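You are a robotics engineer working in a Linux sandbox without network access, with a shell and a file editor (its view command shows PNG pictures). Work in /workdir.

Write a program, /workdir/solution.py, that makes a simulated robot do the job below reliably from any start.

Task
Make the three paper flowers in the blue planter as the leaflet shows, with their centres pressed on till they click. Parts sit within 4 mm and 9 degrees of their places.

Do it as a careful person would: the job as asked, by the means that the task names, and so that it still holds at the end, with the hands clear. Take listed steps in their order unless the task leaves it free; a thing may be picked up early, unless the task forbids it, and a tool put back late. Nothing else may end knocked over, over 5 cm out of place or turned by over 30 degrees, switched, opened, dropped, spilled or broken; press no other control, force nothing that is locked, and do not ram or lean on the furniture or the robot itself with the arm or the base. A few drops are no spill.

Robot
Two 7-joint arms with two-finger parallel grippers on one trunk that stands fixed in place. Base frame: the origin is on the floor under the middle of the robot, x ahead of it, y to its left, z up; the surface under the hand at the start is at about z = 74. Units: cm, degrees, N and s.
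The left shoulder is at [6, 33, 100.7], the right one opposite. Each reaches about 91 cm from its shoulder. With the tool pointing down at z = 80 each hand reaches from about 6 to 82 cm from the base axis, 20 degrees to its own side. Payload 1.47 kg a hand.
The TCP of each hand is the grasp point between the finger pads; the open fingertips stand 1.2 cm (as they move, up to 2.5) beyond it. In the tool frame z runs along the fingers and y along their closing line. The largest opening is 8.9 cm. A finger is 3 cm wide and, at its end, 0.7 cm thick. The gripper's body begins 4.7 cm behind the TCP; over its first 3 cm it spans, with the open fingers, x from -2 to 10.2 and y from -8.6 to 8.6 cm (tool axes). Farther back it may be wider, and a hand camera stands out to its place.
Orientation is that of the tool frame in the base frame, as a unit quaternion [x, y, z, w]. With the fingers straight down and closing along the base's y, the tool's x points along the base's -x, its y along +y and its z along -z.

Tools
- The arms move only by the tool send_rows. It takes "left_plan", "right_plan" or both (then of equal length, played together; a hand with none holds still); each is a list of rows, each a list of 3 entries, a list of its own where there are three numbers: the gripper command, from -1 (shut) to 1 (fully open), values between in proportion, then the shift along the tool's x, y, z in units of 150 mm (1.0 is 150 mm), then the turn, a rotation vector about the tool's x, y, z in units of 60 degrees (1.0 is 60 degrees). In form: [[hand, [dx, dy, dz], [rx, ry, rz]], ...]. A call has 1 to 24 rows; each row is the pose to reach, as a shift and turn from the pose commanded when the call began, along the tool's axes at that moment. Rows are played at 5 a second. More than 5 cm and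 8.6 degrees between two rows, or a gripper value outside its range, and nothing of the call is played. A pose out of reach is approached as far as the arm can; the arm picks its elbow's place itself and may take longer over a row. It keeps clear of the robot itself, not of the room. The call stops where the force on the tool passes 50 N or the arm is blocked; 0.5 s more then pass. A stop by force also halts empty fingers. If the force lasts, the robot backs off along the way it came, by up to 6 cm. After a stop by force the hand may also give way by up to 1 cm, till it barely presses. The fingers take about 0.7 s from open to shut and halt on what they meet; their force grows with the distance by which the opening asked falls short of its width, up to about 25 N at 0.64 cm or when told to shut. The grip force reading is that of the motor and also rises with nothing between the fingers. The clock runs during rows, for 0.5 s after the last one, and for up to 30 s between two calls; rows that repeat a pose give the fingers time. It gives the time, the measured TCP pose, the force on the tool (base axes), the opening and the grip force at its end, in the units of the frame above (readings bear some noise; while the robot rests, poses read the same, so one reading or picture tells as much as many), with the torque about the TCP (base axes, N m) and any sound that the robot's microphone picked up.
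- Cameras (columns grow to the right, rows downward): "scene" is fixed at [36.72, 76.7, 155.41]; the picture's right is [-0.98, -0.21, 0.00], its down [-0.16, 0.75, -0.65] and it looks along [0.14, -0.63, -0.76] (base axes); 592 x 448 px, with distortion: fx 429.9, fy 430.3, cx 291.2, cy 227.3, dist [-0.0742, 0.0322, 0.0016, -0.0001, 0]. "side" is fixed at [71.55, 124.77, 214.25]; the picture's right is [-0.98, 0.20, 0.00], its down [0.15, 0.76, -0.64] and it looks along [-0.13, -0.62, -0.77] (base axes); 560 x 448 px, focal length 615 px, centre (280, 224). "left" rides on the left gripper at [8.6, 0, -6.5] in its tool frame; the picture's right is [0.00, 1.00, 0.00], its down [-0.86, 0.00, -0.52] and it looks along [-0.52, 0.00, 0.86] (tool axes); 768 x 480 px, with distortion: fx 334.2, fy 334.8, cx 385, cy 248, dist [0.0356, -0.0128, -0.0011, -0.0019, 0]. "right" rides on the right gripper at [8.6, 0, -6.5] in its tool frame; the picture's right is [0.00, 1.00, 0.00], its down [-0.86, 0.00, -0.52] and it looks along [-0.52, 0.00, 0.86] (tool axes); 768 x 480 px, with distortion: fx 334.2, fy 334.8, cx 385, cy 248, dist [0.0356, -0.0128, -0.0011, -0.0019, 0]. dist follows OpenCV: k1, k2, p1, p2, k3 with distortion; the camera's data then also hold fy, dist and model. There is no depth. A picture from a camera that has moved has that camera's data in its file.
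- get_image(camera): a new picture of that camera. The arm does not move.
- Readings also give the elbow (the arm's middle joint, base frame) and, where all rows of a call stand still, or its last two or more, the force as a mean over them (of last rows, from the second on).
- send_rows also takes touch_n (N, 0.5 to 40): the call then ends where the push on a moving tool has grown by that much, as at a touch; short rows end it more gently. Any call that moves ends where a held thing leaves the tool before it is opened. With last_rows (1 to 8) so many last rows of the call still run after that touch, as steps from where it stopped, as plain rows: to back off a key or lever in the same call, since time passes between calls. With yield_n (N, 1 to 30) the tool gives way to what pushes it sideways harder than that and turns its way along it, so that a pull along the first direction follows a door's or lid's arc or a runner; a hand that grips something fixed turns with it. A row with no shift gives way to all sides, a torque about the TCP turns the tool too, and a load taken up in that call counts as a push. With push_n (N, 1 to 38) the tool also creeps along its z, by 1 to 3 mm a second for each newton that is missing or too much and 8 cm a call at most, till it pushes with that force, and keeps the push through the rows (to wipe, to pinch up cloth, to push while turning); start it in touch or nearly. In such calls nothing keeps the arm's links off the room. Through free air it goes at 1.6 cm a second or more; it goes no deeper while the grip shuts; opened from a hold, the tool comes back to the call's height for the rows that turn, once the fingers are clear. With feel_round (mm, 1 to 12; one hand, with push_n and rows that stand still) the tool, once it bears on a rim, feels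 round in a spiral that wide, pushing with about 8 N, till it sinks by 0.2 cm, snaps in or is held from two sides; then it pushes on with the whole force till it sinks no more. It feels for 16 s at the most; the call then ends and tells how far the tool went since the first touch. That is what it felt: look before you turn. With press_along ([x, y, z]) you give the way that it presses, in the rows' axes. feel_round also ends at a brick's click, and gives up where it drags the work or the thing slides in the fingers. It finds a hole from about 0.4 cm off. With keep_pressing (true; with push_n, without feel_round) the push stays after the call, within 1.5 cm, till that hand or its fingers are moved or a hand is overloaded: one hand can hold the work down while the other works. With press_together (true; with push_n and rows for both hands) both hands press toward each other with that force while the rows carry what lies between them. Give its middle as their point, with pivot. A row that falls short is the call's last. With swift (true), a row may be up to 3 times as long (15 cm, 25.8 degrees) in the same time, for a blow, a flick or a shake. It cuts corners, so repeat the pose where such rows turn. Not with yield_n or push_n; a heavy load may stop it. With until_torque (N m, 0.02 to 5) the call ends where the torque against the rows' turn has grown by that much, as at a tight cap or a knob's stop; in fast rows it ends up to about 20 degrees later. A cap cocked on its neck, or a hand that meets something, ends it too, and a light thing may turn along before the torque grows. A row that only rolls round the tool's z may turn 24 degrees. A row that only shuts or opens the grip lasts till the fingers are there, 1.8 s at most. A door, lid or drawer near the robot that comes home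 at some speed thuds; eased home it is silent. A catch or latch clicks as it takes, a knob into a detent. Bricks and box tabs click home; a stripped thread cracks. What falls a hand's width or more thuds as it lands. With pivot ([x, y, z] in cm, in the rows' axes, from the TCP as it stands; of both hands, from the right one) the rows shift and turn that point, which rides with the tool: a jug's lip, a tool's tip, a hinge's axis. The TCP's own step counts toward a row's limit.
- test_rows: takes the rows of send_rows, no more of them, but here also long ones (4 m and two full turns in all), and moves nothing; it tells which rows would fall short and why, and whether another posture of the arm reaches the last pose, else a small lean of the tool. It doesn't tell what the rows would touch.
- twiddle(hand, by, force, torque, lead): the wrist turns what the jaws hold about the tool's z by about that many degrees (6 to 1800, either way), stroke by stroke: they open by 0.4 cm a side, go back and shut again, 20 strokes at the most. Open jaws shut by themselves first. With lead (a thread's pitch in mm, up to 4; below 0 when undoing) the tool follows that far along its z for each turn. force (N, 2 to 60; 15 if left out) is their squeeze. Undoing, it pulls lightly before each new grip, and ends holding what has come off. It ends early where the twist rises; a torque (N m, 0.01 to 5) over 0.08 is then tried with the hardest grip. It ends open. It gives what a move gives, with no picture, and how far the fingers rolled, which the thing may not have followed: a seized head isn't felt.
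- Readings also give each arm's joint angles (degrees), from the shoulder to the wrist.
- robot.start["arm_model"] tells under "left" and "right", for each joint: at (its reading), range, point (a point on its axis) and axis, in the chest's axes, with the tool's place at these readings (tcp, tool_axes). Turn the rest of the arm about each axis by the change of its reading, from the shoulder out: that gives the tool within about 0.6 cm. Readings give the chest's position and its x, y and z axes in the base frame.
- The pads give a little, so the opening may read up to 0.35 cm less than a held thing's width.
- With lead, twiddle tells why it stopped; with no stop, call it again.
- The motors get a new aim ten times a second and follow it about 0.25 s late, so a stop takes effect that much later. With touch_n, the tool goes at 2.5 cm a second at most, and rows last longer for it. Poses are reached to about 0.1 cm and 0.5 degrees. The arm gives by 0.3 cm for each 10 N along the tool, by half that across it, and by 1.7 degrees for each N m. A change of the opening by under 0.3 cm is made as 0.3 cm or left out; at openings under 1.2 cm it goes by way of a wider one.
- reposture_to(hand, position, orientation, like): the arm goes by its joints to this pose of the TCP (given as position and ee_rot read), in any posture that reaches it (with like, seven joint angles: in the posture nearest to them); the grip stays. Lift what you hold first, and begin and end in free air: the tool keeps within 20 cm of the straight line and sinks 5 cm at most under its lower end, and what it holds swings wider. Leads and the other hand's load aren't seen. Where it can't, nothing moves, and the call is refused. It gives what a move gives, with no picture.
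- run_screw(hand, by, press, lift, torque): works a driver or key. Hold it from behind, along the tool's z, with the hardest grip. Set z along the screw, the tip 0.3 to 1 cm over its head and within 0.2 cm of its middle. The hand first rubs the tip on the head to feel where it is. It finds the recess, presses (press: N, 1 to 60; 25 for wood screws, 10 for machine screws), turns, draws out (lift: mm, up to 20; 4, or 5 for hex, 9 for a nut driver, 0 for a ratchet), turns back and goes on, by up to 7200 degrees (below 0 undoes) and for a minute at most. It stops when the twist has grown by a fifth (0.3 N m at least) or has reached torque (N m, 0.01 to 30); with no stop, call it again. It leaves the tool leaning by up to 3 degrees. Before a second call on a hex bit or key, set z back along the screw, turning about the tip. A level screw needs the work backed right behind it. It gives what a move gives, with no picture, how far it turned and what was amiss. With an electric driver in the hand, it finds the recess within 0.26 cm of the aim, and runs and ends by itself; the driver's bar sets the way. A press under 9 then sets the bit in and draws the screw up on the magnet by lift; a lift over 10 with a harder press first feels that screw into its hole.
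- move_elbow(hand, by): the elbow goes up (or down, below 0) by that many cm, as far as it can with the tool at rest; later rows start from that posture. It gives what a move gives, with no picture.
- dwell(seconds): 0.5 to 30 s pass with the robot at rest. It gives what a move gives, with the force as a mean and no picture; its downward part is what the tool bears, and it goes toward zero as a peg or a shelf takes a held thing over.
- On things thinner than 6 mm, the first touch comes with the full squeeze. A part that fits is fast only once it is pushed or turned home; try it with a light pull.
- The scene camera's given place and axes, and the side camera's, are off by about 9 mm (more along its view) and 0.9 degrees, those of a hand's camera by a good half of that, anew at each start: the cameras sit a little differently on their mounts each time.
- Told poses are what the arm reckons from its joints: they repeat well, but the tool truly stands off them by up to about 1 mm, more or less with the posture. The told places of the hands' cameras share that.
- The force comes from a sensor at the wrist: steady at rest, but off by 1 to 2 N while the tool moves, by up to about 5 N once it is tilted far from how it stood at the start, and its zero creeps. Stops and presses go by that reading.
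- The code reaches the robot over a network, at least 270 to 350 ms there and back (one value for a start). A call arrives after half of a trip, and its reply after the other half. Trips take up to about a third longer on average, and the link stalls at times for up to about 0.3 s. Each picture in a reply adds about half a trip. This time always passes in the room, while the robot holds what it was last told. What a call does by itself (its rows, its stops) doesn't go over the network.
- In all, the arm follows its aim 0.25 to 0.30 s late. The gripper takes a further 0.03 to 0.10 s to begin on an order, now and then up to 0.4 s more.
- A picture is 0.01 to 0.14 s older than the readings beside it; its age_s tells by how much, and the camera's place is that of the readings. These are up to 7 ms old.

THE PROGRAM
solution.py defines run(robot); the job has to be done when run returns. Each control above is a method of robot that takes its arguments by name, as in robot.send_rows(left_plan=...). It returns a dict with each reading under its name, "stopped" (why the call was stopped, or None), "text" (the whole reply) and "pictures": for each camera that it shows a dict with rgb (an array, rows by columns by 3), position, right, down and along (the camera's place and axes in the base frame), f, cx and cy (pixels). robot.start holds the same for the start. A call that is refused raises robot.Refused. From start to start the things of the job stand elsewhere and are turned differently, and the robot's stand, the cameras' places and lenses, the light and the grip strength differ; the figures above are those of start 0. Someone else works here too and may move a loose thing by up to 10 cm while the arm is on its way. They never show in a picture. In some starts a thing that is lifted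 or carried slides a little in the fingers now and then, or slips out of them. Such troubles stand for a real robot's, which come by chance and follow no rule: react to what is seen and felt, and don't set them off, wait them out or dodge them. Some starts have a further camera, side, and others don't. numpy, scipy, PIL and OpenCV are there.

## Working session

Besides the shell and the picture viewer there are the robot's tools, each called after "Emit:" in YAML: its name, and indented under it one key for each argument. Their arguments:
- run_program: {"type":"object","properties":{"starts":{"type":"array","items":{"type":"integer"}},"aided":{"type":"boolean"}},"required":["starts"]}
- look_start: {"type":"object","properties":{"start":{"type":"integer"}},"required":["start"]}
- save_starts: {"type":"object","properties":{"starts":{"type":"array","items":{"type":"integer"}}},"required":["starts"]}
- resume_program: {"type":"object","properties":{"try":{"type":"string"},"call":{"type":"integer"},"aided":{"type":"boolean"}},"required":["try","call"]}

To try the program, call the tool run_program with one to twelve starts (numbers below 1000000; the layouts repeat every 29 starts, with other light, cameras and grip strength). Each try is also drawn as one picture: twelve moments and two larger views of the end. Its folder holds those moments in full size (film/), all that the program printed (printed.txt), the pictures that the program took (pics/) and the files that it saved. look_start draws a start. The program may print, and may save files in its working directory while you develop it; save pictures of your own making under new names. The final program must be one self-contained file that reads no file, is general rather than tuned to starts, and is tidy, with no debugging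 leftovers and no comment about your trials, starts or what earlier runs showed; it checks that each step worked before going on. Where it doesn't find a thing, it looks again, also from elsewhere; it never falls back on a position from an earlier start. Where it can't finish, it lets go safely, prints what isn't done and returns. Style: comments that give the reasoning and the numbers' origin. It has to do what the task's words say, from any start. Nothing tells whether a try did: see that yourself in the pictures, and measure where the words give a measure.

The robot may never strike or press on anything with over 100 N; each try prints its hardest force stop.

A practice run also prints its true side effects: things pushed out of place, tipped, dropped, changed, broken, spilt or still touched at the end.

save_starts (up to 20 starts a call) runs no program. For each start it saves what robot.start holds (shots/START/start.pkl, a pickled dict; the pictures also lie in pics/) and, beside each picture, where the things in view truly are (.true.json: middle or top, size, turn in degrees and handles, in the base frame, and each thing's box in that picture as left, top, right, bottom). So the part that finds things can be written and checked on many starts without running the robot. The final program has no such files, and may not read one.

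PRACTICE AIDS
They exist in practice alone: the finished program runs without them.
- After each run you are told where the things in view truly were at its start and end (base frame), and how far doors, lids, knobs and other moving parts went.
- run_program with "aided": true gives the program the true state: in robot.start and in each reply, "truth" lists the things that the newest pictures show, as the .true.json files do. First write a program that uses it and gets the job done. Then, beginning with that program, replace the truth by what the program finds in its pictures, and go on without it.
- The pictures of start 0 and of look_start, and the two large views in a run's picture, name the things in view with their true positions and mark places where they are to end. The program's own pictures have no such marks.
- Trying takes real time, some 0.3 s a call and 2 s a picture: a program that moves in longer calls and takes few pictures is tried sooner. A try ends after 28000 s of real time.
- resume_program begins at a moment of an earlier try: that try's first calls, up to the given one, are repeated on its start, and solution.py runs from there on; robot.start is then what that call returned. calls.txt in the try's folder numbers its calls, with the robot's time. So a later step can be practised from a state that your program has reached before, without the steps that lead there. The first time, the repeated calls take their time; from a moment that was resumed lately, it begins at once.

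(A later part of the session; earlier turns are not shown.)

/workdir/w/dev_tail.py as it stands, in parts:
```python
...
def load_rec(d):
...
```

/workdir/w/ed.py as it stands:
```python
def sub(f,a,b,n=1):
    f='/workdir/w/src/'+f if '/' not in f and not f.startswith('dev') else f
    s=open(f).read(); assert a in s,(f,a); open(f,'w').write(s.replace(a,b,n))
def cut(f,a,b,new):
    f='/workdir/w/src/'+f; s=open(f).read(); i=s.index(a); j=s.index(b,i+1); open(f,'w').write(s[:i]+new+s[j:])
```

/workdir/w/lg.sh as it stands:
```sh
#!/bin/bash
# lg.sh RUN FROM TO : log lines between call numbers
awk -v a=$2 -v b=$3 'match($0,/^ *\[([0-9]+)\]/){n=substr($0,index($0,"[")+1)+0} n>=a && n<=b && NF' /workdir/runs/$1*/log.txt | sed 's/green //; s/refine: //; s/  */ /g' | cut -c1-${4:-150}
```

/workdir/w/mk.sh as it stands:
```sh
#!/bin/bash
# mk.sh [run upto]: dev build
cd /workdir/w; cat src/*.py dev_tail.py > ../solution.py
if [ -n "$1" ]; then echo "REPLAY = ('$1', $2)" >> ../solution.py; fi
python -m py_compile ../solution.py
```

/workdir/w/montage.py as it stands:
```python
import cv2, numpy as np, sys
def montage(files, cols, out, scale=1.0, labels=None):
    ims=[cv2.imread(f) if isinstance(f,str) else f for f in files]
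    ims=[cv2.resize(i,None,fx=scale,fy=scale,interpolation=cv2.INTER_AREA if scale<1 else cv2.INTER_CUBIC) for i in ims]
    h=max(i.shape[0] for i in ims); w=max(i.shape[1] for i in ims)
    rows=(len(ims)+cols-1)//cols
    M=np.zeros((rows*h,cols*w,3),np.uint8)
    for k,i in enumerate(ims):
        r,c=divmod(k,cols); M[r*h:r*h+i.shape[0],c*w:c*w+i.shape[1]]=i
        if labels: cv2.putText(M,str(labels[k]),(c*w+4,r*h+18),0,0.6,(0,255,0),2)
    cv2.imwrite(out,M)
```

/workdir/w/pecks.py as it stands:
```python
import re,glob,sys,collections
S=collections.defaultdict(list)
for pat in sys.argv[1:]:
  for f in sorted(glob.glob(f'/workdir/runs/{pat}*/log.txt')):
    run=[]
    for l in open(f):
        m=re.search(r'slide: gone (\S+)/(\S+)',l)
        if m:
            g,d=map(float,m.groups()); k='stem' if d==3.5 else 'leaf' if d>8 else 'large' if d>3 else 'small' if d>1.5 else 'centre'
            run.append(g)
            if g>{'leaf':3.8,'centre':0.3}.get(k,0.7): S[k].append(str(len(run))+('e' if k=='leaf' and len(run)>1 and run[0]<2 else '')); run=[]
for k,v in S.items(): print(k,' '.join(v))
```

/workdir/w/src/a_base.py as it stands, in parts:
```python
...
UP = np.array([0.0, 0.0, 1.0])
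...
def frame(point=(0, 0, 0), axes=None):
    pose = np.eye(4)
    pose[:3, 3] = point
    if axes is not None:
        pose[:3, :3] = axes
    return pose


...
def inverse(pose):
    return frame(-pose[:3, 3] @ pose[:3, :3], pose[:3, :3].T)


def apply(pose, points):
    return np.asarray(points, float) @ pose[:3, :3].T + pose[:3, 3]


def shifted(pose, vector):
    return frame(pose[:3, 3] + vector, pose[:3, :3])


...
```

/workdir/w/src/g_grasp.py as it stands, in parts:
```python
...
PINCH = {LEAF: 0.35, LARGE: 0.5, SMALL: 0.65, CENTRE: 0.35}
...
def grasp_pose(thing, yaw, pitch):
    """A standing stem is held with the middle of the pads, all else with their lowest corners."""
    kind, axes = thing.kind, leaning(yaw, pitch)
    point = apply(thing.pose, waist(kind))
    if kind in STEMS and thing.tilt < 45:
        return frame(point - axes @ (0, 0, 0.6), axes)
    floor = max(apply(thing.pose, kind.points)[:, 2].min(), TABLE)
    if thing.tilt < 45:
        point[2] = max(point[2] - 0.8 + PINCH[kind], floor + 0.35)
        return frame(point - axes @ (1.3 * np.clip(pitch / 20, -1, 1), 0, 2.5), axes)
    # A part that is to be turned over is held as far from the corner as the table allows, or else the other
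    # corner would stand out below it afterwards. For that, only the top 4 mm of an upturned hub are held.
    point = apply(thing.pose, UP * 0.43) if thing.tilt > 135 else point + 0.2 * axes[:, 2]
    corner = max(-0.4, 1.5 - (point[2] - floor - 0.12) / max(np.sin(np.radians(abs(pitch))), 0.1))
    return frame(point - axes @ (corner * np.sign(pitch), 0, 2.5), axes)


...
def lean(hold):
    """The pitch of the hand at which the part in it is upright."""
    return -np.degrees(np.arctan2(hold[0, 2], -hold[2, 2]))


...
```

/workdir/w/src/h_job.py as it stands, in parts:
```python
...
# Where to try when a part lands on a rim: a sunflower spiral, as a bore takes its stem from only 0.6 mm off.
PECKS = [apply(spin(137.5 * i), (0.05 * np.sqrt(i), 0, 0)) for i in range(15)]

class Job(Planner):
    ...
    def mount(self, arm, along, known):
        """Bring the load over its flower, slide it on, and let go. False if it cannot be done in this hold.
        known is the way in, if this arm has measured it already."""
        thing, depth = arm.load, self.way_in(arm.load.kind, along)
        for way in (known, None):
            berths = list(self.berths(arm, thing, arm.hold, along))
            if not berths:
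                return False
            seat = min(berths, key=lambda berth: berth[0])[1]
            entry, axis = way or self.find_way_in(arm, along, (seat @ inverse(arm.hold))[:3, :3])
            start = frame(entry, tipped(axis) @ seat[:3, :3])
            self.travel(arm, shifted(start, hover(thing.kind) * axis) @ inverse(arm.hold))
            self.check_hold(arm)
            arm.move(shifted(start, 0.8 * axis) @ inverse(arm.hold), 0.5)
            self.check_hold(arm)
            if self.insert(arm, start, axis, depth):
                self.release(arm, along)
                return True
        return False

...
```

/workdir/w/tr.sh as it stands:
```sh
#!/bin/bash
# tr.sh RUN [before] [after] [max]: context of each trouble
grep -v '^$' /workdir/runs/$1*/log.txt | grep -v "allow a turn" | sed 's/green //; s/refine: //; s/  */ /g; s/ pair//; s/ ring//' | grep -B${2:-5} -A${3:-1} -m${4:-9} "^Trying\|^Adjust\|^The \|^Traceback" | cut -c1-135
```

```bash
cd /workdir/w; python pecks.py 031 | cut -c1-150; ./lg.sh 031_start12 196 275 130 | grep -v slide | grep "stem\|way_in\|1v\|check_hold"| tail -14; python - <<'E'
exec(open('rp.py').read())
R=load_rec('031_start12')
for n in list(range(211,216))+list(range(218,258,3))+list(range(269,275)):
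    name,kw,r=R['log'][n-1]
    if name!='send_rows': continue
    h='left' if 'left_plan' in kw else 'right'
    print(n,r[h+'_position'],r[h+'_force'],r[h+'_torque'],(r.get('stopped') or '')[:4])
E
```

```text
stem 1 1 1 1 1 1 1 1 1 1 1 1 1 1 1 1 1 1
leaf 16 1 1 3 5 1 1 1 1 2 1 1 1 1 1 1 13 1 1
large 1 1 1 1 1 1 1 1 1 1 1 1 1 1 1 1 1 1
small 1 1 1 1 1 1 1 1 1 1 1 1 1 1 1 1 1 1
centre 1 1 1 1 1 1 1 1 1 1 1 1 1 1 1 1 1 1
[199] 1v leaf pair [ 60.93 -51.29 73.97] y140 t1 mf 0.00 | err [ 0.02 -0.08 -0.03] yaw -0 tilt 0
[205] 1v leaf pair [ 60.98 -51.16 77.04] y139 t0 mf 0.00 | err [-0.03 -0.06 0.04] yaw -1 tilt 0
[205] check_hold: waist [-1.1 0. 2.12] lean -37.5 roll -0.0 gap 1.77
[209] 1v leaf pair [58.58 1.73 91.29] y125 t0 mf 0.00 | err [ 0.08 -0.07 -0.01] yaw -1 tilt 0
[209] check_hold: waist [-1.09 -0. 2.14] lean -37.5 roll -0.0 gap 1.77
[211] 1v leaf pair [58.56 1.89 89.58] y125 t1 mf 0.00 | err [ 0.06 -0.01 0.08] yaw -1 tilt 1
[211] check_hold: waist [-1.1 -0. 2.13] lean -37.5 roll -0.0 gap 1.77
[264] 2v short stem [58.47 1.75 75.3 ] y-25 t0 mf 0.00 | err [-0.01 -0.03 0.1 ] yaw 0 tilt 0
[264] inspect: short stem errors [0.1 0.09 0. ] clock 484.8 cpu 38
[264] find_way_in: entry [58.52 1.78 88.8 ] less hole [-0.02 -0.02] axis [0. 0. 1.]
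[266] 1v leaf pair [58.59 1.85 91.34] y128 t0 mf 0.00 | err [-0.01 -0.05 -0.06] yaw -0 tilt 1
[266] check_hold: waist [-1.1 0. 2.13] lean -37.6 roll -0.0 gap 1.77
[268] 1v leaf pair [58.49 1.8 89.61] y125 t1 mf 0.00 | err [-0.01 0. 0.01] yaw 0 tilt 1
[268] check_hold: waist [-1.09 0. 2.1 ] lean -37.5 roll -0.1 gap 1.77
212 [58.28, 2.24, 92.7] [0.4, 1.0, 0.0] [-0.12, 0.08, -0.1] 
213 [58.24, 2.28, 91.55] [0.3, 0.7, -0.1] [-0.08, 0.06, -0.08] 
214 [58.28, 2.26, 89.43] [0.3, 0.8, 0.1] [-0.09, 0.06, -0.07] 
215 [58.33, 2.29, 88.83] [0.3, 0.8, 1.9] [-0.12, 0.07, -0.07] stop
218 [58.29, 2.38, 88.82] [0.4, 0.8, 1.8] [-0.11, 0.04, -0.07] stop
221 [58.35, 2.23, 88.81] [0.4, 0.8, 1.9] [-0.09, 0.08, -0.1] stop
224 [58.35, 2.36, 88.8] [0.5, 0.7, 1.8] [-0.12, 0.1, -0.1] stop
227 [58.29, 2.27, 88.81] [0.3, 0.7, 1.6] [-0.1, 0.03, -0.07] stop
230 [58.51, 2.23, 88.8] [0.3, 0.6, 2.0] [-0.11, 0.06, -0.07] stop
233 [58.34, 2.46, 88.78] [0.3, 0.7, 2.0] [-0.11, 0.07, -0.09] stop
236 [58.3, 2.27, 88.81] [0.4, 0.7, 1.7] [-0.07, 0.06, -0.07] stop
239 [58.47, 2.42, 88.78] [0.2, 0.5, 1.8] [-0.09, 0.04, -0.07] stop
242 [58.22, 2.39, 88.79] [0.4, 0.8, 2.2] [-0.07, 0.04, -0.07] stop
245 [58.35, 2.18, 88.79] [0.4, 0.7, 1.9] [-0.07, 0.06, -0.08] stop
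248 [58.41, 2.58, 88.76] [0.4, 0.9, 1.7] [-0.13, 0.05, -0.09] stop
251 [58.18, 2.21, 88.77] [0.5, 0.8, 1.9] [-0.08, 0.06, -0.09] stop
254 [58.43, 2.19, 88.75] [0.4, 0.8, 1.9] [-0.08, 0.07, -0.1] stop
257 [58.25, 2.45, 88.75] [0.3, 0.8, 2.1] [-0.1, 0.08, -0.09] stop
269 [58.25, 2.26, 92.74] [0.3, 0.9, 0.7] [-0.04, 0.08, -0.08] 
270 [58.3, 2.2, 91.38] [0.3, 0.7, 0.3] [-0.06, 0.06, -0.07] 
271 [58.3, 2.22, 89.38] [0.5, 0.9, 0.4] [-0.07, 0.1, -0.1] 
272 [58.19, 2.23, 87.89] [0.4, 0.8, 0.4] [-0.07, 0.07, -0.07] 
273 [58.26, 2.23, 84.31] [0.4, 0.9, 0.4] [-0.07, 0.09, -0.09] 
274 [58.3, 2.22, 83.56] [0.4, 0.9, 1.4] [-0.07, 0.05, -0.08] stop
```

```bash
cd /workdir/w; python - <<'E'
from ed import *
sub('h_job.py',"for i in range(15)]","for i in range(8)]")
sub('h_job.py',"for way in (known, None):","for way in (known, None, None, None):")
E
./mk.sh
```

```text
(no output)
```

Emit:
run_program:
  starts: [17,18,19,20,21,22,23,24,25,26,27,28]
  aided: true

```text
start 17: the program ran to its end; ended at 1226 s after 696 calls; force stops 0; side effects: none; picture: runs/032_start17/film.png
truly, at the start (base frame, cm): flower planter middle [50.3, 3.1, 76.3], turned -94.0 degrees; short stem middle [49.9, 23.5, 81.6], turned 90.0 degrees; leaf pair middle [55.6, -32.0, 75.5], turned 176.0 degrees; large petal ring middle [37.3, 25.6, 74.7], turned 13.0 degrees; small petal ring middle [54.6, -22.7, 75.4], turned -103.0 degrees; tall stem middle [71.1, 23.5, 83.6], turned 90.0 degrees; leaf pair middle [67.1, -49.6, 74.7], turned -10.0 degrees; large petal ring middle [71.1, 34.5, 75.5], turned 90.0 degrees; small petal ring middle [39.9, -28.1, 74.6], turned 28.0 degrees; short stem middle [60.5, 23.5, 81.6], turned 90.0 degrees; leaf pair middle [78.7,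 -32.1, 74.7], turned -114.0 degrees; large petal ring middle [61.3, 30.7, 75.5], turned -174.0 degrees; small petal ring middle [67.9, -21.5, 75.4], turned -152.0 degrees; flower centre middle [61.7, 0.8, 74.8], turned -80.0 degrees; flower centre middle [61.9, -5.6, 74.8], turned -156.0 degrees; flower centre middle [66.8, 12.1, 74.8], turned -156.0 degrees
truly, at the end (base frame, cm): flower planter middle [50.3, 3.1, 76.3], turned -94.0 degrees; short stem middle [49.6, -5.7, 82.0], turned 54.0 degrees; leaf pair middle [49.6, -5.7, 81.2], turned -58.0 degrees; large petal ring middle [49.6, -5.8, 86.4], turned -5.0 degrees; small petal ring middle [49.6, -5.7, 87.5], turned -155.0 degrees; tall stem middle [50.3, 3.0, 84.0], turned 35.0 degrees; leaf pair middle [50.9, 11.9, 81.2], turned 124.0 degrees; large petal ring middle [50.3, 3.1, 90.4], turned 40.0 degrees; small petal ring middle [50.3, 3.0, 91.5], turned 84.0 degrees; short stem middle [50.9, 11.8, 82.0], turned 77.0 degrees; leaf pair middle [50.3, 3.1, 81.2], turned -59.0 degrees; large petal ring middle [51.0, 11.8, 86.4], turned 175.0 degrees; small petal ring middle [50.9, 11.9, 87.5], turned -92.0 degrees; flower centre middle [49.6, -5.7, 88.9], turned -60.0 degrees; flower centre middle [50.9, 11.8, 88.9], turned 169.0 degrees; flower centre middle [50.3, 3.0, 92.9], turned -139.0 degrees
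Done: the three flowers are made.
calls 695 cpu 104

start 18: the program ran to its end; ended at 1485 s after 829 calls; force stops 0; side effects: none; picture: runs/032_start18/film.png
truly, at the start (base frame, cm): flower planter middle [58.1, -6.6, 76.3], turned -90.0 degrees; short stem middle [54.9, 13.5, 81.6], turned 90.0 degrees; leaf pair middle [46.4, -50.5, 74.7], turned -152.0 degrees; large petal ring middle [52.0, 25.4, 75.6], turned -66.0 degrees; small petal ring middle [69.8, -34.9, 75.4], turned 72.0 degrees; tall stem middle [76.1, 13.5, 83.6], turned 90.0 degrees; leaf pair middle [69.6, -44.3, 75.5], turned -28.0 degrees; large petal ring middle [76.1, 24.5, 75.5], turned 90.0 degrees; small petal ring middle [48.9, -31.9, 74.8], turned 17.0 degrees; short stem middle [65.5, 13.5, 81.6], turned 90.0 degrees; leaf pair middle [70.2, -54.9, 74.7], turned 20.0 degrees; large petal ring middle [65.5, 24.5, 75.5], turned 90.0 degrees; small petal ring middle [78.2, -33.2, 75.4], turned 151.0 degrees; flower centre middle [65.6, -9.7, 74.8], turned -27.0 degrees; flower centre middle [65.6, -15.6, 74.8], turned -153.0 degrees; flower centre middle [67.9, -2.8, 74.8], turned -151.0 degrees
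truly, at the end (base frame, cm): flower planter middle [58.1, -6.6, 76.3], turned -90.0 degrees; short stem middle [58.1, -15.4, 82.0], turned 38.0 degrees; leaf pair middle [58.0, -15.4, 81.2], turned -55.0 degrees; large petal ring middle [58.1, -15.4, 86.4], turned -45.0 degrees; small petal ring middle [58.1, -15.5, 87.5], turned 90.0 degrees; tall stem middle [58.1, -6.6, 84.0], turned 50.0 degrees; leaf pair middle [58.1, 2.2, 81.2], turned -56.0 degrees; large petal ring middle [58.2, -6.7, 90.4], turned 45.0 degrees; small petal ring middle [58.2, -6.7, 91.5], turned -150.0 degrees; short stem middle [58.2, 2.2, 82.0], turned 56.0 degrees; leaf pair middle [58.2, -6.6, 81.2], turned 124.0 degrees; large petal ring middle [58.2, 2.2, 86.4], turned 45.0 degrees; small petal ring middle [58.2, 2.2, 87.5], turned 90.0 degrees; flower centre middle [58.1, -15.4, 88.9], turned -101.0 degrees; flower centre middle [58.2, 2.2, 88.9], turned 125.0 degrees; flower centre middle [58.1, -6.7, 92.9], turned 143.0 degrees
Aside yellow centre [ 65.69 -15.58  74.81]
Aside yellow centre [65.78 -9.72 74.72]
Adjusting green leaf pair [-0.04  0.04 11.8 ]
Adjusting green leaf pair [-0.1   0.03  7.5 ]
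Done: the three flowers are made.
calls 829 cpu 138

start 19: the program ran to its end; ended at 1480 s after 821 calls; force stops 0; side effects: none; picture: runs/032_start19/film.png
truly, at the start (base frame, cm): flower planter middle [54.1, 9.0, 76.3], turned -103.0 degrees; short stem middle [49.9, 28.5, 81.6], turned 90.0 degrees; leaf pair middle [50.5, -28.5, 75.5], turned -180.0 degrees; large petal ring middle [37.3, 31.5, 74.7], turned 37.0 degrees; small petal ring middle [63.8, -22.2, 75.4], turned -75.0 degrees; tall stem middle [71.1, 28.5, 83.6], turned 90.0 degrees; leaf pair middle [35.9, -33.5, 74.7], turned 111.0 degrees; large petal ring middle [71.1, 39.5, 75.5], turned 90.0 degrees; small petal ring middle [46.3, -22.1, 75.4], turned -7.0 degrees; short stem middle [60.5, 28.5, 81.6], turned 90.0 degrees; leaf pair middle [57.8, -36.6, 74.7], turned -158.0 degrees; large petal ring middle [54.6, 40.9, 75.5], turned -79.0 degrees; small petal ring middle [70.5, -20.5, 75.4], turned 90.0 degrees; flower centre middle [59.0, -6.3, 74.8], turned -61.0 degrees; flower centre middle [47.7, -12.2, 75.6], turned 43.0 degrees; flower centre middle [71.2, 17.7, 74.8], turned -142.0 degrees
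truly, at the end (base frame, cm): flower planter middle [54.1, 9.0, 76.3], turned -103.0 degrees; short stem middle [52.1, 0.4, 82.0], turned 46.0 degrees; leaf pair middle [56.0, 17.5, 81.2], turned 112.0 degrees; large petal ring middle [52.1, 0.4, 86.4], turned -13.0 degrees; small petal ring middle [52.1, 0.4, 87.5], turned -43.0 degrees; tall stem middle [54.1, 9.0, 84.0], turned 108.0 degrees; leaf pair middle [52.2, 0.3, 81.2], turned -66.0 degrees; large petal ring middle [54.1, 8.9, 90.4], turned 78.0 degrees; small petal ring middle [54.1, 8.9, 91.5], turned 17.0 degrees; short stem middle [56.0, 17.6, 82.0], turned 126.0 degrees; leaf pair middle [54.1, 9.0, 81.2], turned -67.0 degrees; large petal ring middle [56.0, 17.5, 86.4], turned -147.0 degrees; small petal ring middle [56.0, 17.6, 87.5], turned 138.0 degrees; flower centre middle [56.0, 17.6, 88.9], turned -67.0 degrees; flower centre middle [52.1, 0.4, 88.9], turned -18.0 degrees; flower centre middle [54.1, 9.0, 92.9], turned -82.0 degrees
Trying again: the left arm was stopped: stopped (left hand): the held thing
The pink large ring slipped from the fingers.
Trying again: the fingers did not get hold of the pink large ring.
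Trying again: the fingers did not get hold of the pink large ring.
Trying again: the pink large ring is no longer where it was.
Done: the three flowers are made.
calls 818 cpu 146

start 20: the program ran to its end; ended at 1424 s after 763 calls; force stops 0; side effects: none; picture: runs/032_start20/film.png
truly, at the start (base frame, cm): flower planter middle [62.9, 4.0, 76.3], turned -95.0 degrees; short stem middle [59.9, 23.5, 81.6], turned 90.0 degrees; leaf pair middle [60.3, -38.1, 74.9], turned 170.0 degrees; large petal ring middle [55.7, 34.1, 75.5], turned 138.0 degrees; small petal ring middle [72.8, -22.6, 75.4], turned -149.0 degrees; tall stem middle [81.1, 23.5, 83.6], turned 90.0 degrees; leaf pair middle [49.7, -41.3, 74.7], turned 81.0 degrees; large petal ring middle [81.1, 34.5, 75.5], turned 90.0 degrees; small petal ring middle [46.6, -21.5, 74.6], turned -76.0 degrees; short stem middle [70.5, 23.5, 81.6], turned 90.0 degrees; leaf pair middle [76.4, -42.4, 74.7], turned 129.0 degrees; large petal ring middle [70.5, 34.5, 75.5], turned 90.0 degrees; small petal ring middle [84.4, -22.3, 75.4], turned 9.0 degrees; flower centre middle [71.1, -5.4, 74.8], turned -133.0 degrees; flower centre middle [68.6, -15.9, 75.6], turned -167.0 degrees; flower centre middle [72.3, 13.5, 74.8], turned -70.0 degrees
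truly, at the end (base frame, cm): flower planter middle [62.9, 4.0, 76.3], turned -95.0 degrees; short stem middle [62.2, -4.8, 82.0], turned 56.0 degrees; leaf pair middle [63.7, 12.7, 81.2], turned 119.0 degrees; large petal ring middle [62.2, -4.7, 86.4], turned 130.0 degrees; small petal ring middle [62.2, -4.7, 87.5], turned -95.0 degrees; tall stem middle [62.9, 4.0, 84.0], turned 72.0 degrees; leaf pair middle [62.1, -4.7, 81.2], turned -60.0 degrees; large petal ring middle [62.9, 4.0, 90.4], turned 85.0 degrees; small petal ring middle [62.9, 4.0, 91.5], turned -35.0 degrees; short stem middle [63.7, 12.8, 82.0], turned 119.0 degrees; leaf pair middle [62.9, 4.1, 81.2], turned 122.0 degrees; large petal ring middle [63.7, 12.8, 86.4], turned 89.0 degrees; small petal ring middle [63.7, 12.7, 87.5], turned -35.0 degrees; flower centre middle [62.2, -4.8, 88.9], turned -47.0 degrees; flower centre middle [62.9, 4.0, 92.9], turned 177.0 degrees; flower centre middle [63.7, 12.8, 88.9], turned 28.0 degrees
Aside yellow centre [71.14 -5.37 74.84]
Aside yellow centre [72.28 13.53 74.89]
Done: the three flowers are made.
calls 761 cpu 115

start 21: the program ran to its end; ended at 1391 s after 740 calls; force stops 0; side effects: none; picture: runs/032_start21/film.png
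truly, at the start (base frame, cm): flower planter middle [55.9, 9.1, 76.3], turned -100.0 degrees; short stem middle [49.9, 28.5, 81.6], turned 90.0 degrees; leaf pair middle [55.2, -28.5, 75.5], turned -152.0 degrees; large petal ring middle [35.1, 38.3, 74.7], turned -66.0 degrees; small petal ring middle [62.7, -17.5, 75.4], turned 176.0 degrees; tall stem middle [71.1, 28.5, 83.6], turned 90.0 degrees; leaf pair middle [56.6, -43.5, 74.7], turned 133.0 degrees; large petal ring middle [69.7, 36.4, 75.5], turned -179.0 degrees; small petal ring middle [39.2, -15.6, 74.6], turned 156.0 degrees; short stem middle [60.5, 28.5, 81.6], turned 90.0 degrees; leaf pair middle [71.7, -37.2, 74.7], turned 23.0 degrees; large petal ring middle [60.5, 39.5, 75.5], turned 90.0 degrees; small petal ring middle [74.9, -22.4, 75.4], turned -62.0 degrees; flower centre middle [56.5, -8.7, 75.6], turned -106.0 degrees; flower centre middle [54.8, -13.0, 75.6], turned -100.0 degrees; flower centre middle [67.5, -10.2, 75.6], turned -100.0 degrees
truly, at the end (base frame, cm): flower planter middle [55.9, 9.1, 76.3], turned -100.0 degrees; short stem middle [54.4, 0.4, 82.0], turned 89.0 degrees; leaf pair middle [54.4, 0.4, 81.2], turned -66.0 degrees; large petal ring middle [54.3, 0.4, 86.4], turned 170.0 degrees; small petal ring middle [54.3, 0.4, 87.5], turned -161.0 degrees; tall stem middle [55.9, 9.1, 84.0], turned 111.0 degrees; leaf pair middle [57.5, 17.7, 81.2], turned -66.0 degrees; large petal ring middle [56.0, 9.0, 90.4], turned 173.0 degrees; small petal ring middle [56.0, 9.1, 91.5], turned 141.0 degrees; short stem middle [57.5, 17.7, 82.0], turned 128.0 degrees; leaf pair middle [55.9, 9.1, 81.2], turned 115.0 degrees; large petal ring middle [57.5, 17.7, 86.4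], turned 35.0 degrees; small petal ring middle [57.5, 17.7, 87.5], turned 19.0 degrees; flower centre middle [57.5, 17.7, 88.9], turned 116.0 degrees; flower centre middle [54.4, 0.4, 88.9], turned -155.0 degrees; flower centre middle [55.9, 9.1, 92.9], turned -124.0 degrees
Adjusting green leaf pair [-0.01  0.03 10.02]
Trying again: the yellow centre is no longer where it was.
Done: the three flowers are made.
calls 739 cpu 113

start 22: the program ran to its end; ended at 1342 s after 740 calls; force stops 0; side effects: none; picture: runs/032_start22/film.png
truly, at the start (base frame, cm): flower planter middle [49.8, -0.1, 76.3], turned -83.0 degrees; short stem middle [49.9, 18.5, 81.6], turned 90.0 degrees; leaf pair middle [60.5, -38.5, 75.5], turned 172.0 degrees; large petal ring middle [41.3, 19.9, 74.7], turned 147.0 degrees; small petal ring middle [60.5, -30.5, 75.4], turned 90.0 degrees; tall stem middle [71.1, 18.5, 83.6], turned 90.0 degrees; leaf pair middle [86.9, -29.5, 74.7], turned 144.0 degrees; large petal ring middle [71.1, 29.5, 75.5], turned 90.0 degrees; small petal ring middle [36.5, -25.3, 74.6], turned 44.0 degrees; short stem middle [60.5, 18.5, 81.6], turned 90.0 degrees; leaf pair middle [81.3, -38.4, 74.7], turned 23.0 degrees; large petal ring middle [61.0, 26.0, 75.5], turned 20.0 degrees; small petal ring middle [69.7, -28.2, 75.4], turned 80.0 degrees; flower centre middle [60.3, -5.9, 74.8], turned 60.0 degrees; flower centre middle [45.8, -22.4, 75.6], turned 48.0 degrees; flower centre middle [65.6, -2.4, 74.8], turned 157.0 degrees
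truly, at the end (base frame, cm): flower planter middle [49.8, -0.1, 76.3], turned -83.0 degrees; short stem middle [48.7, 8.6, 82.0], turned 106.0 degrees; leaf pair middle [48.7, 8.7, 81.2], turned 133.0 degrees; large petal ring middle [48.7, 8.6, 86.4], turned 142.0 degrees; small petal ring middle [48.7, 8.6, 87.5], turned 159.0 degrees; tall stem middle [49.8, -0.1, 84.0], turned 66.0 degrees; leaf pair middle [49.8, -0.2, 81.2], turned -47.0 degrees; large petal ring middle [49.9, -0.2, 90.4], turned 53.0 degrees; small petal ring middle [49.9, -0.1, 91.5], turned 95.0 degrees; short stem middle [50.9, -8.8, 82.0], turned 51.0 degrees; leaf pair middle [50.9, -8.9, 81.2], turned 133.0 degrees; large petal ring middle [50.9, -8.8, 86.4], turned 8.0 degrees; small petal ring middle [50.9, -8.8, 87.5], turned 98.0 degrees; flower centre middle [50.9, -8.8, 88.9], turned 26.0 degrees; flower centre middle [48.7, 8.6, 88.9], turned -4.0 degrees; flower centre middle [49.8, -0.1, 92.9], turned -148.0 degrees
Done: the three flowers are made.
calls 739 cpu 123

start 23: the program ran to its end; ended at 1445 s after 788 calls; force stops 0; side effects: none; picture: runs/032_start23/film.png
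truly, at the start (base frame, cm): flower planter middle [59.2, 14.4, 76.3], turned -97.0 degrees; short stem middle [54.9, 33.5, 81.6], turned 90.0 degrees; leaf pair middle [38.6, -21.6, 74.7], turned 101.0 degrees; large petal ring middle [46.0, 35.7, 74.7], turned 50.0 degrees; small petal ring middle [67.1, -17.4, 75.5], turned -100.0 degrees; tall stem middle [76.1, 33.5, 83.6], turned 90.0 degrees; leaf pair middle [76.3, -34.7, 74.7], turned -126.0 degrees; large petal ring middle [74.6, 40.9, 75.5], turned -6.0 degrees; small petal ring middle [45.4, -16.6, 74.6], turned 62.0 degrees; short stem middle [65.5, 33.5, 81.6], turned 90.0 degrees; leaf pair middle [62.8, -36.2, 74.7], turned 128.0 degrees; large petal ring middle [59.8, 46.6, 75.5], turned 113.0 degrees; small petal ring middle [77.8, -14.7, 75.5], turned 90.0 degrees; flower centre middle [52.1, 9.7, 74.8], turned -170.0 degrees; flower centre middle [51.2, -7.7, 75.6], turned 145.0 degrees; flower centre middle [71.5, 20.7, 74.8], turned 57.0 degrees
truly, at the end (base frame, cm): flower planter middle [59.2, 14.4, 76.3], turned -97.0 degrees; short stem middle [58.2, 5.7, 82.0], turned 52.0 degrees; leaf pair middle [58.1, 5.7, 81.2], turned 119.0 degrees; large petal ring middle [58.1, 5.6, 86.4], turned -7.0 degrees; small petal ring middle [58.1, 5.6, 87.5], turned -37.0 degrees; tall stem middle [59.2, 14.4, 84.0], turned 72.0 degrees; leaf pair middle [59.1, 14.4, 81.2], turned -59.0 degrees; large petal ring middle [59.2, 14.4, 90.4], turned -7.0 degrees; small petal ring middle [59.2, 14.4, 91.5], turned 23.0 degrees; short stem middle [60.2, 23.1, 82.0], turned 75.0 degrees; leaf pair middle [60.3, 23.2, 81.2], turned 120.0 degrees; large petal ring middle [60.3, 23.2, 86.4], turned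 128.0 degrees; small petal ring middle [60.2, 23.1, 87.5], turned 143.0 degrees; flower centre middle [58.2, 5.7, 88.9], turned -91.0 degrees; flower centre middle [60.2, 23.1, 88.9], turned -148.0 degrees; flower centre middle [59.2, 14.4, 92.9], turned 122.0 degrees
Aside yellow centre [52.17  9.57 74.79]
Adjusting green leaf pair [-0.04  0.1   8.38]
Done: the three flowers are made.
calls 787 cpu 130

start 24: the program ran to its end; ended at 1447 s after 783 calls; force stops 0; side effects: none; picture: runs/032_start24/film.png
truly, at the start (base frame, cm): flower planter middle [52.2, -7.9, 76.3], turned -85.0 degrees; short stem middle [49.9, 13.5, 81.6], turned 90.0 degrees; leaf pair middle [37.0, -45.3, 74.7], turned 102.0 degrees; large petal ring middle [36.5, 16.0, 74.7], turned 0.0 degrees; small petal ring middle [57.7, -33.1, 75.4], turned -77.0 degrees; tall stem middle [71.1, 13.5, 83.6], turned 90.0 degrees; leaf pair middle [87.2, -39.1, 74.7], turned 143.0 degrees; large petal ring middle [71.1, 24.5, 75.5], turned 90.0 degrees; small petal ring middle [44.8, -36.5, 75.1], turned -125.0 degrees; short stem middle [60.5, 13.5, 81.6], turned 90.0 degrees; leaf pair middle [65.5, -54.2, 74.7], turned -177.0 degrees; large petal ring middle [60.5, 24.5, 75.5], turned 90.0 degrees; small petal ring middle [68.0, -39.7, 75.4], turned -10.0 degrees; flower centre middle [40.9, -25.0, 74.8], turned -145.0 degrees; flower centre middle [62.9, -17.5, 74.8], turned -142.0 degrees; flower centre middle [71.1, 1.8, 74.8], turned 136.0 degrees
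truly, at the end (base frame, cm): flower planter middle [52.2, -7.9, 76.3], turned -85.0 degrees; short stem middle [51.4, 0.9, 82.0], turned 44.0 degrees; leaf pair middle [51.4, 0.9, 81.2], turned -49.0 degrees; large petal ring middle [51.5, 0.9, 86.4], turned -84.0 degrees; small petal ring middle [51.5, 0.9, 87.5], turned -144.0 degrees; tall stem middle [52.2, -7.8, 84.0], turned 61.0 degrees; leaf pair middle [52.3, -7.8, 81.2], turned 131.0 degrees; large petal ring middle [52.2, -7.9, 90.4], turned 50.0 degrees; small petal ring middle [52.3, -7.9, 91.5], turned 95.0 degrees; short stem middle [53.0, -16.7, 82.0], turned 84.0 degrees; leaf pair middle [53.0, -16.6, 81.2], turned -49.0 degrees; large petal ring middle [53.1, -16.6, 86.4], turned 50.0 degrees; small petal ring middle [53.1, -16.6, 87.5], turned 95.0 degrees; flower centre middle [51.4, 0.9, 88.9], turned -158.0 degrees; flower centre middle [53.0, -16.7, 88.9], turned -149.0 degrees; flower centre middle [52.2, -7.8, 92.9], turned 170.0 degrees
Adjusting green leaf pair [ 0.    0.09 -7.15]
Done: the three flowers are made.
calls 781 cpu 116

start 25: the program ran to its end; ended at 1487 s after 804 calls; force stops 0; side effects: none; picture: runs/032_start25/film.png
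truly, at the start (base frame, cm): flower planter middle [50.7, -1.6, 76.3], turned -75.0 degrees; short stem middle [49.9, 18.5, 81.6], turned 90.0 degrees; leaf pair middle [54.3, -43.0, 75.2], turned -91.0 degrees; large petal ring middle [37.6, 19.6, 74.7], turned 111.0 degrees; small petal ring middle [64.7, -30.4, 75.4], turned -177.0 degrees; tall stem middle [71.1, 18.5, 83.6], turned 90.0 degrees; leaf pair middle [70.6, -43.0, 75.0], turned 5.0 degrees; large petal ring middle [72.6, 26.8, 75.6], turned -173.0 degrees; small petal ring middle [47.9, -26.4, 75.4], turned 45.0 degrees; short stem middle [60.5, 18.5, 81.6], turned 90.0 degrees; leaf pair middle [46.5, -49.8, 74.7], turned -155.0 degrees; large petal ring middle [60.5, 29.5, 75.5], turned 90.0 degrees; small petal ring middle [73.0, -27.4, 75.4], turned 79.0 degrees; flower centre middle [49.8, -18.8, 75.6], turned -158.0 degrees; flower centre middle [59.8, -10.2, 74.8], turned 107.0 degrees; flower centre middle [71.5, -9.4, 74.8], turned -177.0 degrees
truly, at the end (base frame, cm): flower planter middle [50.6, -1.6, 76.3], turned -75.0 degrees; short stem middle [48.4, 6.9, 82.0], turned 114.0 degrees; leaf pair middle [52.9, -10.1, 81.2], turned 141.0 degrees; large petal ring middle [48.3, 6.9, 86.4], turned 105.0 degrees; small petal ring middle [48.3, 6.9, 87.5], turned 105.0 degrees; tall stem middle [50.6, -1.6, 84.0], turned 77.0 degrees; leaf pair middle [50.6, -1.6, 81.2], turned 141.0 degrees; large petal ring middle [50.7, -1.6, 90.4], turned 149.0 degrees; small petal ring middle [50.7, -1.6, 91.5], turned 104.0 degrees; short stem middle [53.0, -10.1, 82.0], turned 96.0 degrees; leaf pair middle [48.3, 6.9, 81.2], turned 141.0 degrees; large petal ring middle [52.9, -10.0,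 86.4], turned 17.0 degrees; small petal ring middle [53.0, -10.1, 87.5], turned 106.0 degrees; flower centre middle [53.0, -10.1, 88.9], turned -121.0 degrees; flower centre middle [48.4, 6.9, 88.9], turned 63.0 degrees; flower centre middle [50.6, -1.6, 92.9], turned -177.0 degrees
Aside yellow centre [ 59.82 -10.36  74.74]
Done: the three flowers are made.
calls 804 cpu 159

start 26: the program ran to its end; ended at 1468 s after 818 calls; force stops 0; side effects: none; picture: runs/032_start26/film.png
truly, at the start (base frame, cm): flower planter middle [54.6, 12.5, 76.3], turned -91.0 degrees; short stem middle [49.9, 33.5, 81.6], turned 90.0 degrees; leaf pair middle [38.7, -22.8, 74.7], turned 53.0 degrees; large petal ring middle [36.0, 35.6, 74.7], turned 90.0 degrees; small petal ring middle [63.4, -16.3, 75.4], turned -9.0 degrees; tall stem middle [71.1, 33.5, 83.6], turned 90.0 degrees; leaf pair middle [61.1, -38.5, 74.7], turned 69.0 degrees; large petal ring middle [71.1, 44.5, 75.5], turned 90.0 degrees; small petal ring middle [47.2, -15.8, 75.4], turned -44.0 degrees; short stem middle [60.5, 33.5, 81.6], turned 90.0 degrees; leaf pair middle [80.6, -13.5, 74.7], turned 164.0 degrees; large petal ring middle [54.0, 40.9, 75.5], turned 163.0 degrees; small petal ring middle [70.5, -15.5, 75.4], turned 90.0 degrees; flower centre middle [40.2, -5.5, 74.8], turned 57.0 degrees; flower centre middle [61.7, 11.0, 74.8], turned 166.0 degrees; flower centre middle [65.1, 18.6, 74.8], turned -33.0 degrees
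truly, at the end (base frame, cm): flower planter middle [54.6, 12.5, 76.3], turned -91.0 degrees; short stem middle [54.5, 3.7, 82.0], turned 80.0 degrees; leaf pair middle [54.4, 3.6, 81.2], turned 124.0 degrees; large petal ring middle [54.5, 3.7, 86.4], turned 44.0 degrees; small petal ring middle [54.5, 3.7, 87.5], turned 29.0 degrees; tall stem middle [54.6, 12.5, 84.0], turned 43.0 degrees; leaf pair middle [54.8, 21.3, 81.2], turned 124.0 degrees; large petal ring middle [54.6, 12.5, 90.4], turned 45.0 degrees; small petal ring middle [54.6, 12.5, 91.5], turned -91.0 degrees; short stem middle [54.8, 21.3, 82.0], turned 20.0 degrees; leaf pair middle [54.7, 12.5, 81.2], turned 124.0 degrees; large petal ring middle [54.7, 21.3, 86.4], turned 87.0 degrees; small petal ring middle [54.7, 21.3, 87.5], turned 149.0 degrees; flower centre middle [54.8, 21.3, 88.9], turned 126.0 degrees; flower centre middle [54.5, 3.7, 88.9], turned -156.0 degrees; flower centre middle [54.6, 12.5, 92.9], turned 64.0 degrees
Aside yellow centre [61.59 10.96 75.08]
Trying again: the green leaf pair is no longer where it was.
Adjusting green leaf pair [0.02 0.07 8.73]
Adjusting white small ring [ 0.08  0.02 13.12]
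Done: the three flowers are made.
calls 817 cpu 132

start 27: the program ran to its end; ended at 1834 s after 976 calls; force stops 0; side effects: none; picture: runs/032_start27/film.png
truly, at the start (base frame, cm): flower planter middle [50.0, 1.8, 76.3], turned -87.0 degrees; short stem middle [49.9, 23.5, 81.6], turned 90.0 degrees; leaf pair middle [46.1, -34.4, 75.5], turned 135.0 degrees; large petal ring middle [37.4, 34.9, 74.7], turned -49.0 degrees; small petal ring middle [61.8, -28.4, 75.4], turned 128.0 degrees; tall stem middle [71.1, 23.5, 83.6], turned 90.0 degrees; leaf pair middle [76.7, -33.8, 75.1], turned 4.0 degrees; large petal ring middle [71.7, 31.5, 75.6], turned -177.0 degrees; small petal ring middle [38.0, -20.9, 74.6], turned -80.0 degrees; short stem middle [60.5, 23.5, 81.6], turned 90.0 degrees; leaf pair middle [54.5, -45.0, 74.7], turned 148.0 degrees; large petal ring middle [60.4, 31.6, 75.6], turned -133.0 degrees; small petal ring middle [72.7, -23.5, 75.4], turned 81.0 degrees; flower centre middle [62.4, -9.0, 74.8], turned -16.0 degrees; flower centre middle [60.5, 0.6, 74.8], turned -109.0 degrees; flower centre middle [60.6, 13.1, 74.8], turned -71.0 degrees
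truly, at the end (base frame, cm): flower planter middle [50.0, 1.8, 76.3], turned -87.0 degrees; short stem middle [49.5, 10.6, 82.0], turned 105.0 degrees; leaf pair middle [49.5, 10.5, 81.2], turned 124.0 degrees; large petal ring middle [49.5, 10.5, 86.4], turned 48.0 degrees; small petal ring middle [49.5, 10.6, 87.5], turned 34.0 degrees; tall stem middle [50.0, 1.8, 84.0], turned 24.0 degrees; leaf pair middle [50.0, 1.8, 81.2], turned 129.0 degrees; large petal ring middle [50.0, 1.8, 90.4], turned 139.0 degrees; small petal ring middle [50.0, 1.8, 91.5], turned -27.0 degrees; short stem middle [50.5, -7.0, 82.0], turned 46.0 degrees; leaf pair middle [50.6, -7.0, 81.2], turned -50.0 degrees; large petal ring middle [50.5, -7.0, 86.4], turned 94.0 degrees; small petal ring middle [50.6, -6.9, 87.5], turned 152.0 degrees; flower centre middle [50.0, 1.8, 92.9], turned 63.0 degrees; flower centre middle [49.5, 10.6, 88.9], turned -80.0 degrees; flower centre middle [50.5, -7.0, 88.9], turned -110.0 degrees
 right arm was stopped: stopped in row 4 (right hand): the
The green leaf pair slipped from the fingers.
Trying again: the right arm was stopped: stopped (right hand): the held thi
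The green leaf pair slipped from the fingers.
Trying again: the left arm was stopped: stopped (left hand): the held thing
The pink large ring slipped from the fingers.
Done: the three flowers are made.
calls 973 cpu 218

start 28: the program ran to its end; ended at 1425 s after 751 calls; force stops 0; side effects: none; picture: runs/032_start28/film.png
truly, at the start (base frame, cm): flower planter middle [53.7, 2.4, 76.3], turned -89.0 degrees; short stem middle [49.9, 23.5, 81.6], turned 90.0 degrees; leaf pair middle [84.2, -26.5, 74.7], turned -23.0 degrees; large petal ring middle [49.4, 30.6, 75.5], turned 15.0 degrees; small petal ring middle [57.2, -24.5, 75.4], turned 101.0 degrees; tall stem middle [71.1, 23.5, 83.6], turned 90.0 degrees; leaf pair middle [56.1, -46.2, 74.7], turned 162.0 degrees; large petal ring middle [72.6, 30.6, 75.5], turned 96.0 degrees; small petal ring middle [44.1, -21.4, 74.9], turned 61.0 degrees; short stem middle [60.5, 23.5, 81.6], turned 90.0 degrees; leaf pair middle [77.9, -34.5, 74.8], turned 178.0 degrees; large petal ring middle [60.5, 34.5, 75.5], turned 90.0 degrees; small petal ring middle [65.7, -29.0, 75.4], turned -97.0 degrees; flower centre middle [46.7, -3.1, 74.8], turned -179.0 degrees; flower centre middle [53.1, -15.8, 75.6], turned -88.0 degrees; flower centre middle [65.1, 5.2, 74.8], turned -30.0 degrees
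truly, at the end (base frame, cm): flower planter middle [53.7, 2.4, 76.3], turned -89.0 degrees; short stem middle [53.5, 11.2, 82.0], turned 99.0 degrees; leaf pair middle [53.6, 2.4, 81.2], turned -52.0 degrees; large petal ring middle [53.5, 11.2, 86.4], turned 1.0 degrees; small petal ring middle [53.5, 11.2, 87.5], turned 31.0 degrees; tall stem middle [53.7, 2.4, 84.0], turned 61.0 degrees; leaf pair middle [53.6, 11.2, 81.2], turned 125.0 degrees; large petal ring middle [53.7, 2.3, 90.4], turned 93.0 degrees; small petal ring middle [53.7, 2.4, 91.5], turned -146.0 degrees; short stem middle [53.9, -6.4, 82.0], turned 100.0 degrees; leaf pair middle [53.9, -6.4, 81.2], turned -54.0 degrees; large petal ring middle [53.8, -6.5, 86.4], turned 2.0 degrees; small petal ring middle [53.9, -6.5, 87.5], turned -89.0 degrees; flower centre middle [53.5, 11.2, 88.9], turned 93.0 degrees; flower centre middle [53.9, -6.4, 88.9], turned -78.0 degrees; flower centre middle [53.7, 2.4, 92.9], turned -100.0 degrees
Trying again: the green leaf pair is no longer where it was.
Trying again: the green leaf pair is no longer where it was.
Done: the three flowers are made.
calls 750 cpu 130
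```

```bash
cd /workdir/w; python score.py 032; python pecks.py 032 | grep leaf; cat score.py
```

```text
032_start17 DONE  leaf 0.09/3 large 0.15/1 small 0.10/2 flower 0.10 | calls 695 F 2 retry 0 slip 0 leant 0 adj 0 pecks 15 lay 0
032_start18 DONE  leaf 0.10/1 large 0.14/0 small 0.14/0 flower 0.10 | calls 829 F 5 retry 0 slip 0 leant 0 adj 2 pecks 18 lay 3
032_start19 DONE  leaf 0.15/2 large 0.11/1 small 0.10/1 flower 0.08 | calls 818 F 4 retry 4 slip 1 leant 0 adj 0 pecks 15 lay 1
032_start20 DONE  leaf 0.10/2 large 0.09/4 small 0.09/0 flower 0.07 | calls 761 F 3 retry 0 slip 0 leant 0 adj 0 pecks 15 lay 3
032_start21 DONE  leaf 0.10/1 large 0.14/3 small 0.10/1 flower 0.10 | calls 739 F 3 retry 1 slip 0 leant 0 adj 1 pecks 17 lay 0
032_start22 DONE  leaf 0.10/1 large 0.14/1 small 0.10/2 flower 0.04 | calls 739 F 2 retry 0 slip 0 leant 0 adj 0 pecks 16 lay 1
032_start23 DONE  leaf 0.10/3 large 0.07/0 small 0.08/0 flower 0.08 | calls 787 F 4 retry 0 slip 0 leant 0 adj 1 pecks 17 lay 2
032_start24 DONE  leaf 0.14/1 large 0.15/1 small 0.15/1 flower 0.10 | calls 781 F 3 retry 0 slip 0 leant 0 adj 1 pecks 24 lay 1
032_start25 DONE  leaf 0.02/1 large 0.10/2 small 0.12/1 flower 0.12 | calls 804 F 5 retry 0 slip 0 leant 0 adj 0 pecks 16 lay 4
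032_start26 DONE  leaf 0.11/0 large 0.05/2 small 0.05/0 flower 0.05 | calls 817 F 4 retry 1 slip 0 leant 0 adj 2 pecks 22 lay 1
032_start27 DONE  leaf 0.14/4 large 0.10/1 small 0.16/1 flower 0.04 | calls 973 F 4 retry 4 slip 3 leant 0 adj 0 pecks 24 lay 2
032_start28 DONE  leaf 0.10/2 large 0.11/2 small 0.11/3 flower 0.05 | calls 750 F 2 retry 2 slip 0 leant 0 adj 0 pecks 16 lay 1
leaf 1 1 1 2 1 1 1 1 1 1 1 1 1 1 1 2 1 1 1 1 1 1 2 1 1 9 1 1 1 1 2 1 1 1 2 1 1 9 1 1 2 1
# score.py RUNGLOB : end state of aided runs by the last truth, and hazards in the log
import sys,glob,pickle,numpy as np,re
wrap=lambda a,p:(a+p/2)%p-p/2
for d in sorted(glob.glob('/workdir/runs/'+sys.argv[1]+'*')):
    try: R=pickle.load(open(d+'/rec.pkl','rb'))
    except Exception: print(d,'no rec'); continue
    log=open(d+'/log.txt').read(); last={}
    for n,kw,r in R['log']:
        T=r.get('truth') or []
        for nm in set(u['name'] for u in T):
            c=[u for u in T if u['name']==nm]
            if len(c)>=(1 if nm in('flower planter','tall stem') else 2 if nm=='short stem' else 3): last[nm]=c
    s=''
    if 'flower planter' in last:
        P=last['flower planter'][0]; a=np.radians(P['yaw']); H=[np.array(P['centre'][:2])+k*np.array([np.cos(a),np.sin(a)]) for k in(-8.8,0,8.8)]
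        for nm,per,off in(('leaf pair',180,35),('large petal ring',45,0),('small petal ring',60,0),('flower centre',0,0)):
            c=last.get(nm,[])
            s+=' %s %.2f'%(nm.split()[0],max([min(np.linalg.norm(np.array(u['centre'][:2])-h) for h in H) for u in c],default=-1))
            if per: s+='/%.0f'%max([abs(wrap(u['yaw']-P['yaw']-off,per)) for u in c],default=-1)
    F=max([np.linalg.norm(r.get(h+'_force',[0])) for n,kw,r in R['log'] for h in('left','right') if 'push_n' not in kw],default=0)
    print(d[14:],'DONE' if 'Done:' in log else 'fail',s,'| calls',len(R['log']),'F %.0f'%F,'retry',log.count('Trying'),'slip',log.count('slipped'),'leant',log.count('leant'),'adj',log.count('Adjusting'),'pecks',log.count('slide:'),'lay',log.count('lay_down'))
```

```bash
cd /workdir/w; ./tr.sh 032_start19 5 1 5 | cut -c1-125
```

```text
[338] take: gap 1.56 above plan 0.03 F [0.7 0.6 0.6]
[340] 1v pink large [54.69 40.78 77.75] y11 t0 mf 0.06 | err [ 0.1 -0.02 0. ] yaw -0 tilt 0
[340] 1v pink large [54.68 40.77 77.72] y11 t1 mf 0.05 | err [ 0.08 -0.03 -0.03] yaw -0 tilt 0
[340] check_hold: waist [-1.22 0.01 2.24] lean -25.0 roll 0.0 gap 1.56
 [341] STOP reposture_to stopped (left hand): the held thing left the tool; the commanded pose is now the measured one
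Trying again: the left arm was stopped: stopped (left hand): the held thing left the tool; the commanded pose is now the meas
The pink large slipped from the fingers.
[346] 2v FAILED pink large [56. 17.44 85.7 ] y77 t0 mf 0.82 | err [ 3.9 17.04 0.05] yaw 0 tilt 0
--
[354] make_out: True pink large [58.22 31.34 75.58] y15 t29 mf 0.01 | err [0.06 0.01 0.03] yaw 7 tilt 29
[354] choose: pink large [58. 32.] cost 12.3 left (315, -8) False
[360] 2v pink large [58.25 31.31 75.53] y15 t30 mf 0.00 | err [ 0.1 -0.03 -0.01] yaw 7 tilt 29
[360] choose: pink large [58. 31.] cost 12.3 left (315, -8) False
[362] 1v pink large [58.25 31.32 75.54] y15 t29 mf 0.00 | err [ 0.09 -0.02 -0.01] yaw 7 tilt 29
Trying again: the fingers did not get hold of the pink large.
[366] choose: pink large [58. 32.] cost 14.2 left (285, -8) False
[374] 2v pink large [58.19 31.37 75.51] y16 t29 mf 0.00 | err [ 0.13 0.02 -0.04] yaw 7 tilt 29
[374] choose: pink large [58. 32.] cost 14.3 left (285, -8) False
[376] 1v pink large [58.18 31.34 75.51] y16 t29 mf 0.00 | err [ 0.13 -0.01 -0.03] yaw 7 tilt 29
Trying again: the fingers did not get hold of the pink large.
[380] choose: pink large [58. 32.] cost 15.2 left (315, -8) False
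--
[418] find_way_in: entry [56.14 17.61 88.8 ] less hole [0.14 0.17] axis [0. 0.01 1. ]
[424] 2v FAILED pink large [35.02 4. 74.01] y-66 t0 mf 0.86 | err [1.62 9.1 0.06] yaw 1 tilt 0
[424] make_out: False pink large [35.02 4. 74.01] y-66 t0 mf 0.86 | err [1.62 9.1 0.06] yaw 1 tilt 0
[424] 2v pink large [33.09 -5.07 72.07] y20 t10 mf 0.17 | err [-0.23 0.13 -1.89] yaw -3 tilt 0
[424] make_out: True pink large [33.09 -5.07 72.07] y20 t10 mf 0.17 | err [-0.23 0.13 -1.89] yaw -3 tilt 0
Trying again: the pink large is no longer where it was.
[424] choose: pink large [33. -5.] cost 2.3 left (225, -25) True
```

```bash
cd /workdir/w; python - <<'E'
from ed import *
cut('g_grasp.py',"""    if thing.tilt < 45:
        point[2] = max(point[2] - 0.8""","    # A part that is to be turned over is held",'''    if thing.tilt < 45:
        corner = 1.3 * np.clip(lean(inverse(frame(axes=axes)) @ thing.pose) / 20, -1, 1)
        pose = frame(apply(thing.pose, UP * PINCH[kind]) - axes @ (corner, 0, 2.5), axes)
        return shifted(pose, UP * max(0, floor + 0.22 - apply(pose, [(-1.5, 0, 2.5), (1.5, 0, 2.5)])[:, 2].min()))
''')
E
for f in /workdir/runs/0{28,29,31,32}*/log.txt; do awk -v f=$(basename $(dirname $f)) '/slipped/{s=$0; w=1} w&&(/make_out: True/||/fell_home: True/){gsub(/  +/," "); print f, substr(s,5,18), substr($0,index($0,":")+7,75); w=0}' $f; done
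```

```text
028_start4 yellow centre slip yellow centre [30.05 -2.83 73.88] y32 t0 mf 0.09 | err [-0.15 0.07 -0.12] y
029_start11 white small ring s white small ring [ 43.38 -14.91 74.11] y-6 t0 mf 0.09 | err [-0.02 -0.01 0.
029_start11 yellow centre slip yellow centre [ 76.67 -21. 75.65] y1 t180 mf 0.04 | err [-0.02 -0.11 0.05] 
029_start4 yellow centre slip yellow centre [37.07 1.28 75.5 ] y-2 t180 mf 0.03 | err [-0.13 0.08 -0.1 ] 
029_start7 pink large ring sl pink large ring [53.62 40.64 74.73] y30 t0 mf 0.01 | err [ 0.02 -0.05 -0.02
031_start14 orange small ring  orange small ring [ 61.58 -14.16 74.73] y-4 t0 mf 0.10 | err [ 0.08 -0.06 -
031_start15 white small ring s white small ring [ 69.66 -17.62 74.74] y-14 t33 mf 0.07 | err [0.07 0.03 0.
031_start16 green leaf pair sl 
032_start19 pink large ring sl pink large ring [58.22 31.34 75.58] y15 t29 mf 0.01 | err [0.06 0.01 0.03] 
032_start27 green leaf pair sl green leaf pair [33.98 -2.58 73.9 ] y166 t7 mf 0.03 | err [ 0.17 0.03 -0.1 
032_start27 green leaf pair sl green leaf pair [35.5 0.77 73.96] y86 t8 mf 0.02 | err [ 0.1 0.03 -0.05] ya
032_start27 pink large ring sl pink large ring [48.61 18.58 74.48] y25 t23 mf 0.01 | err [ 0.01 0.19 -0.03
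```

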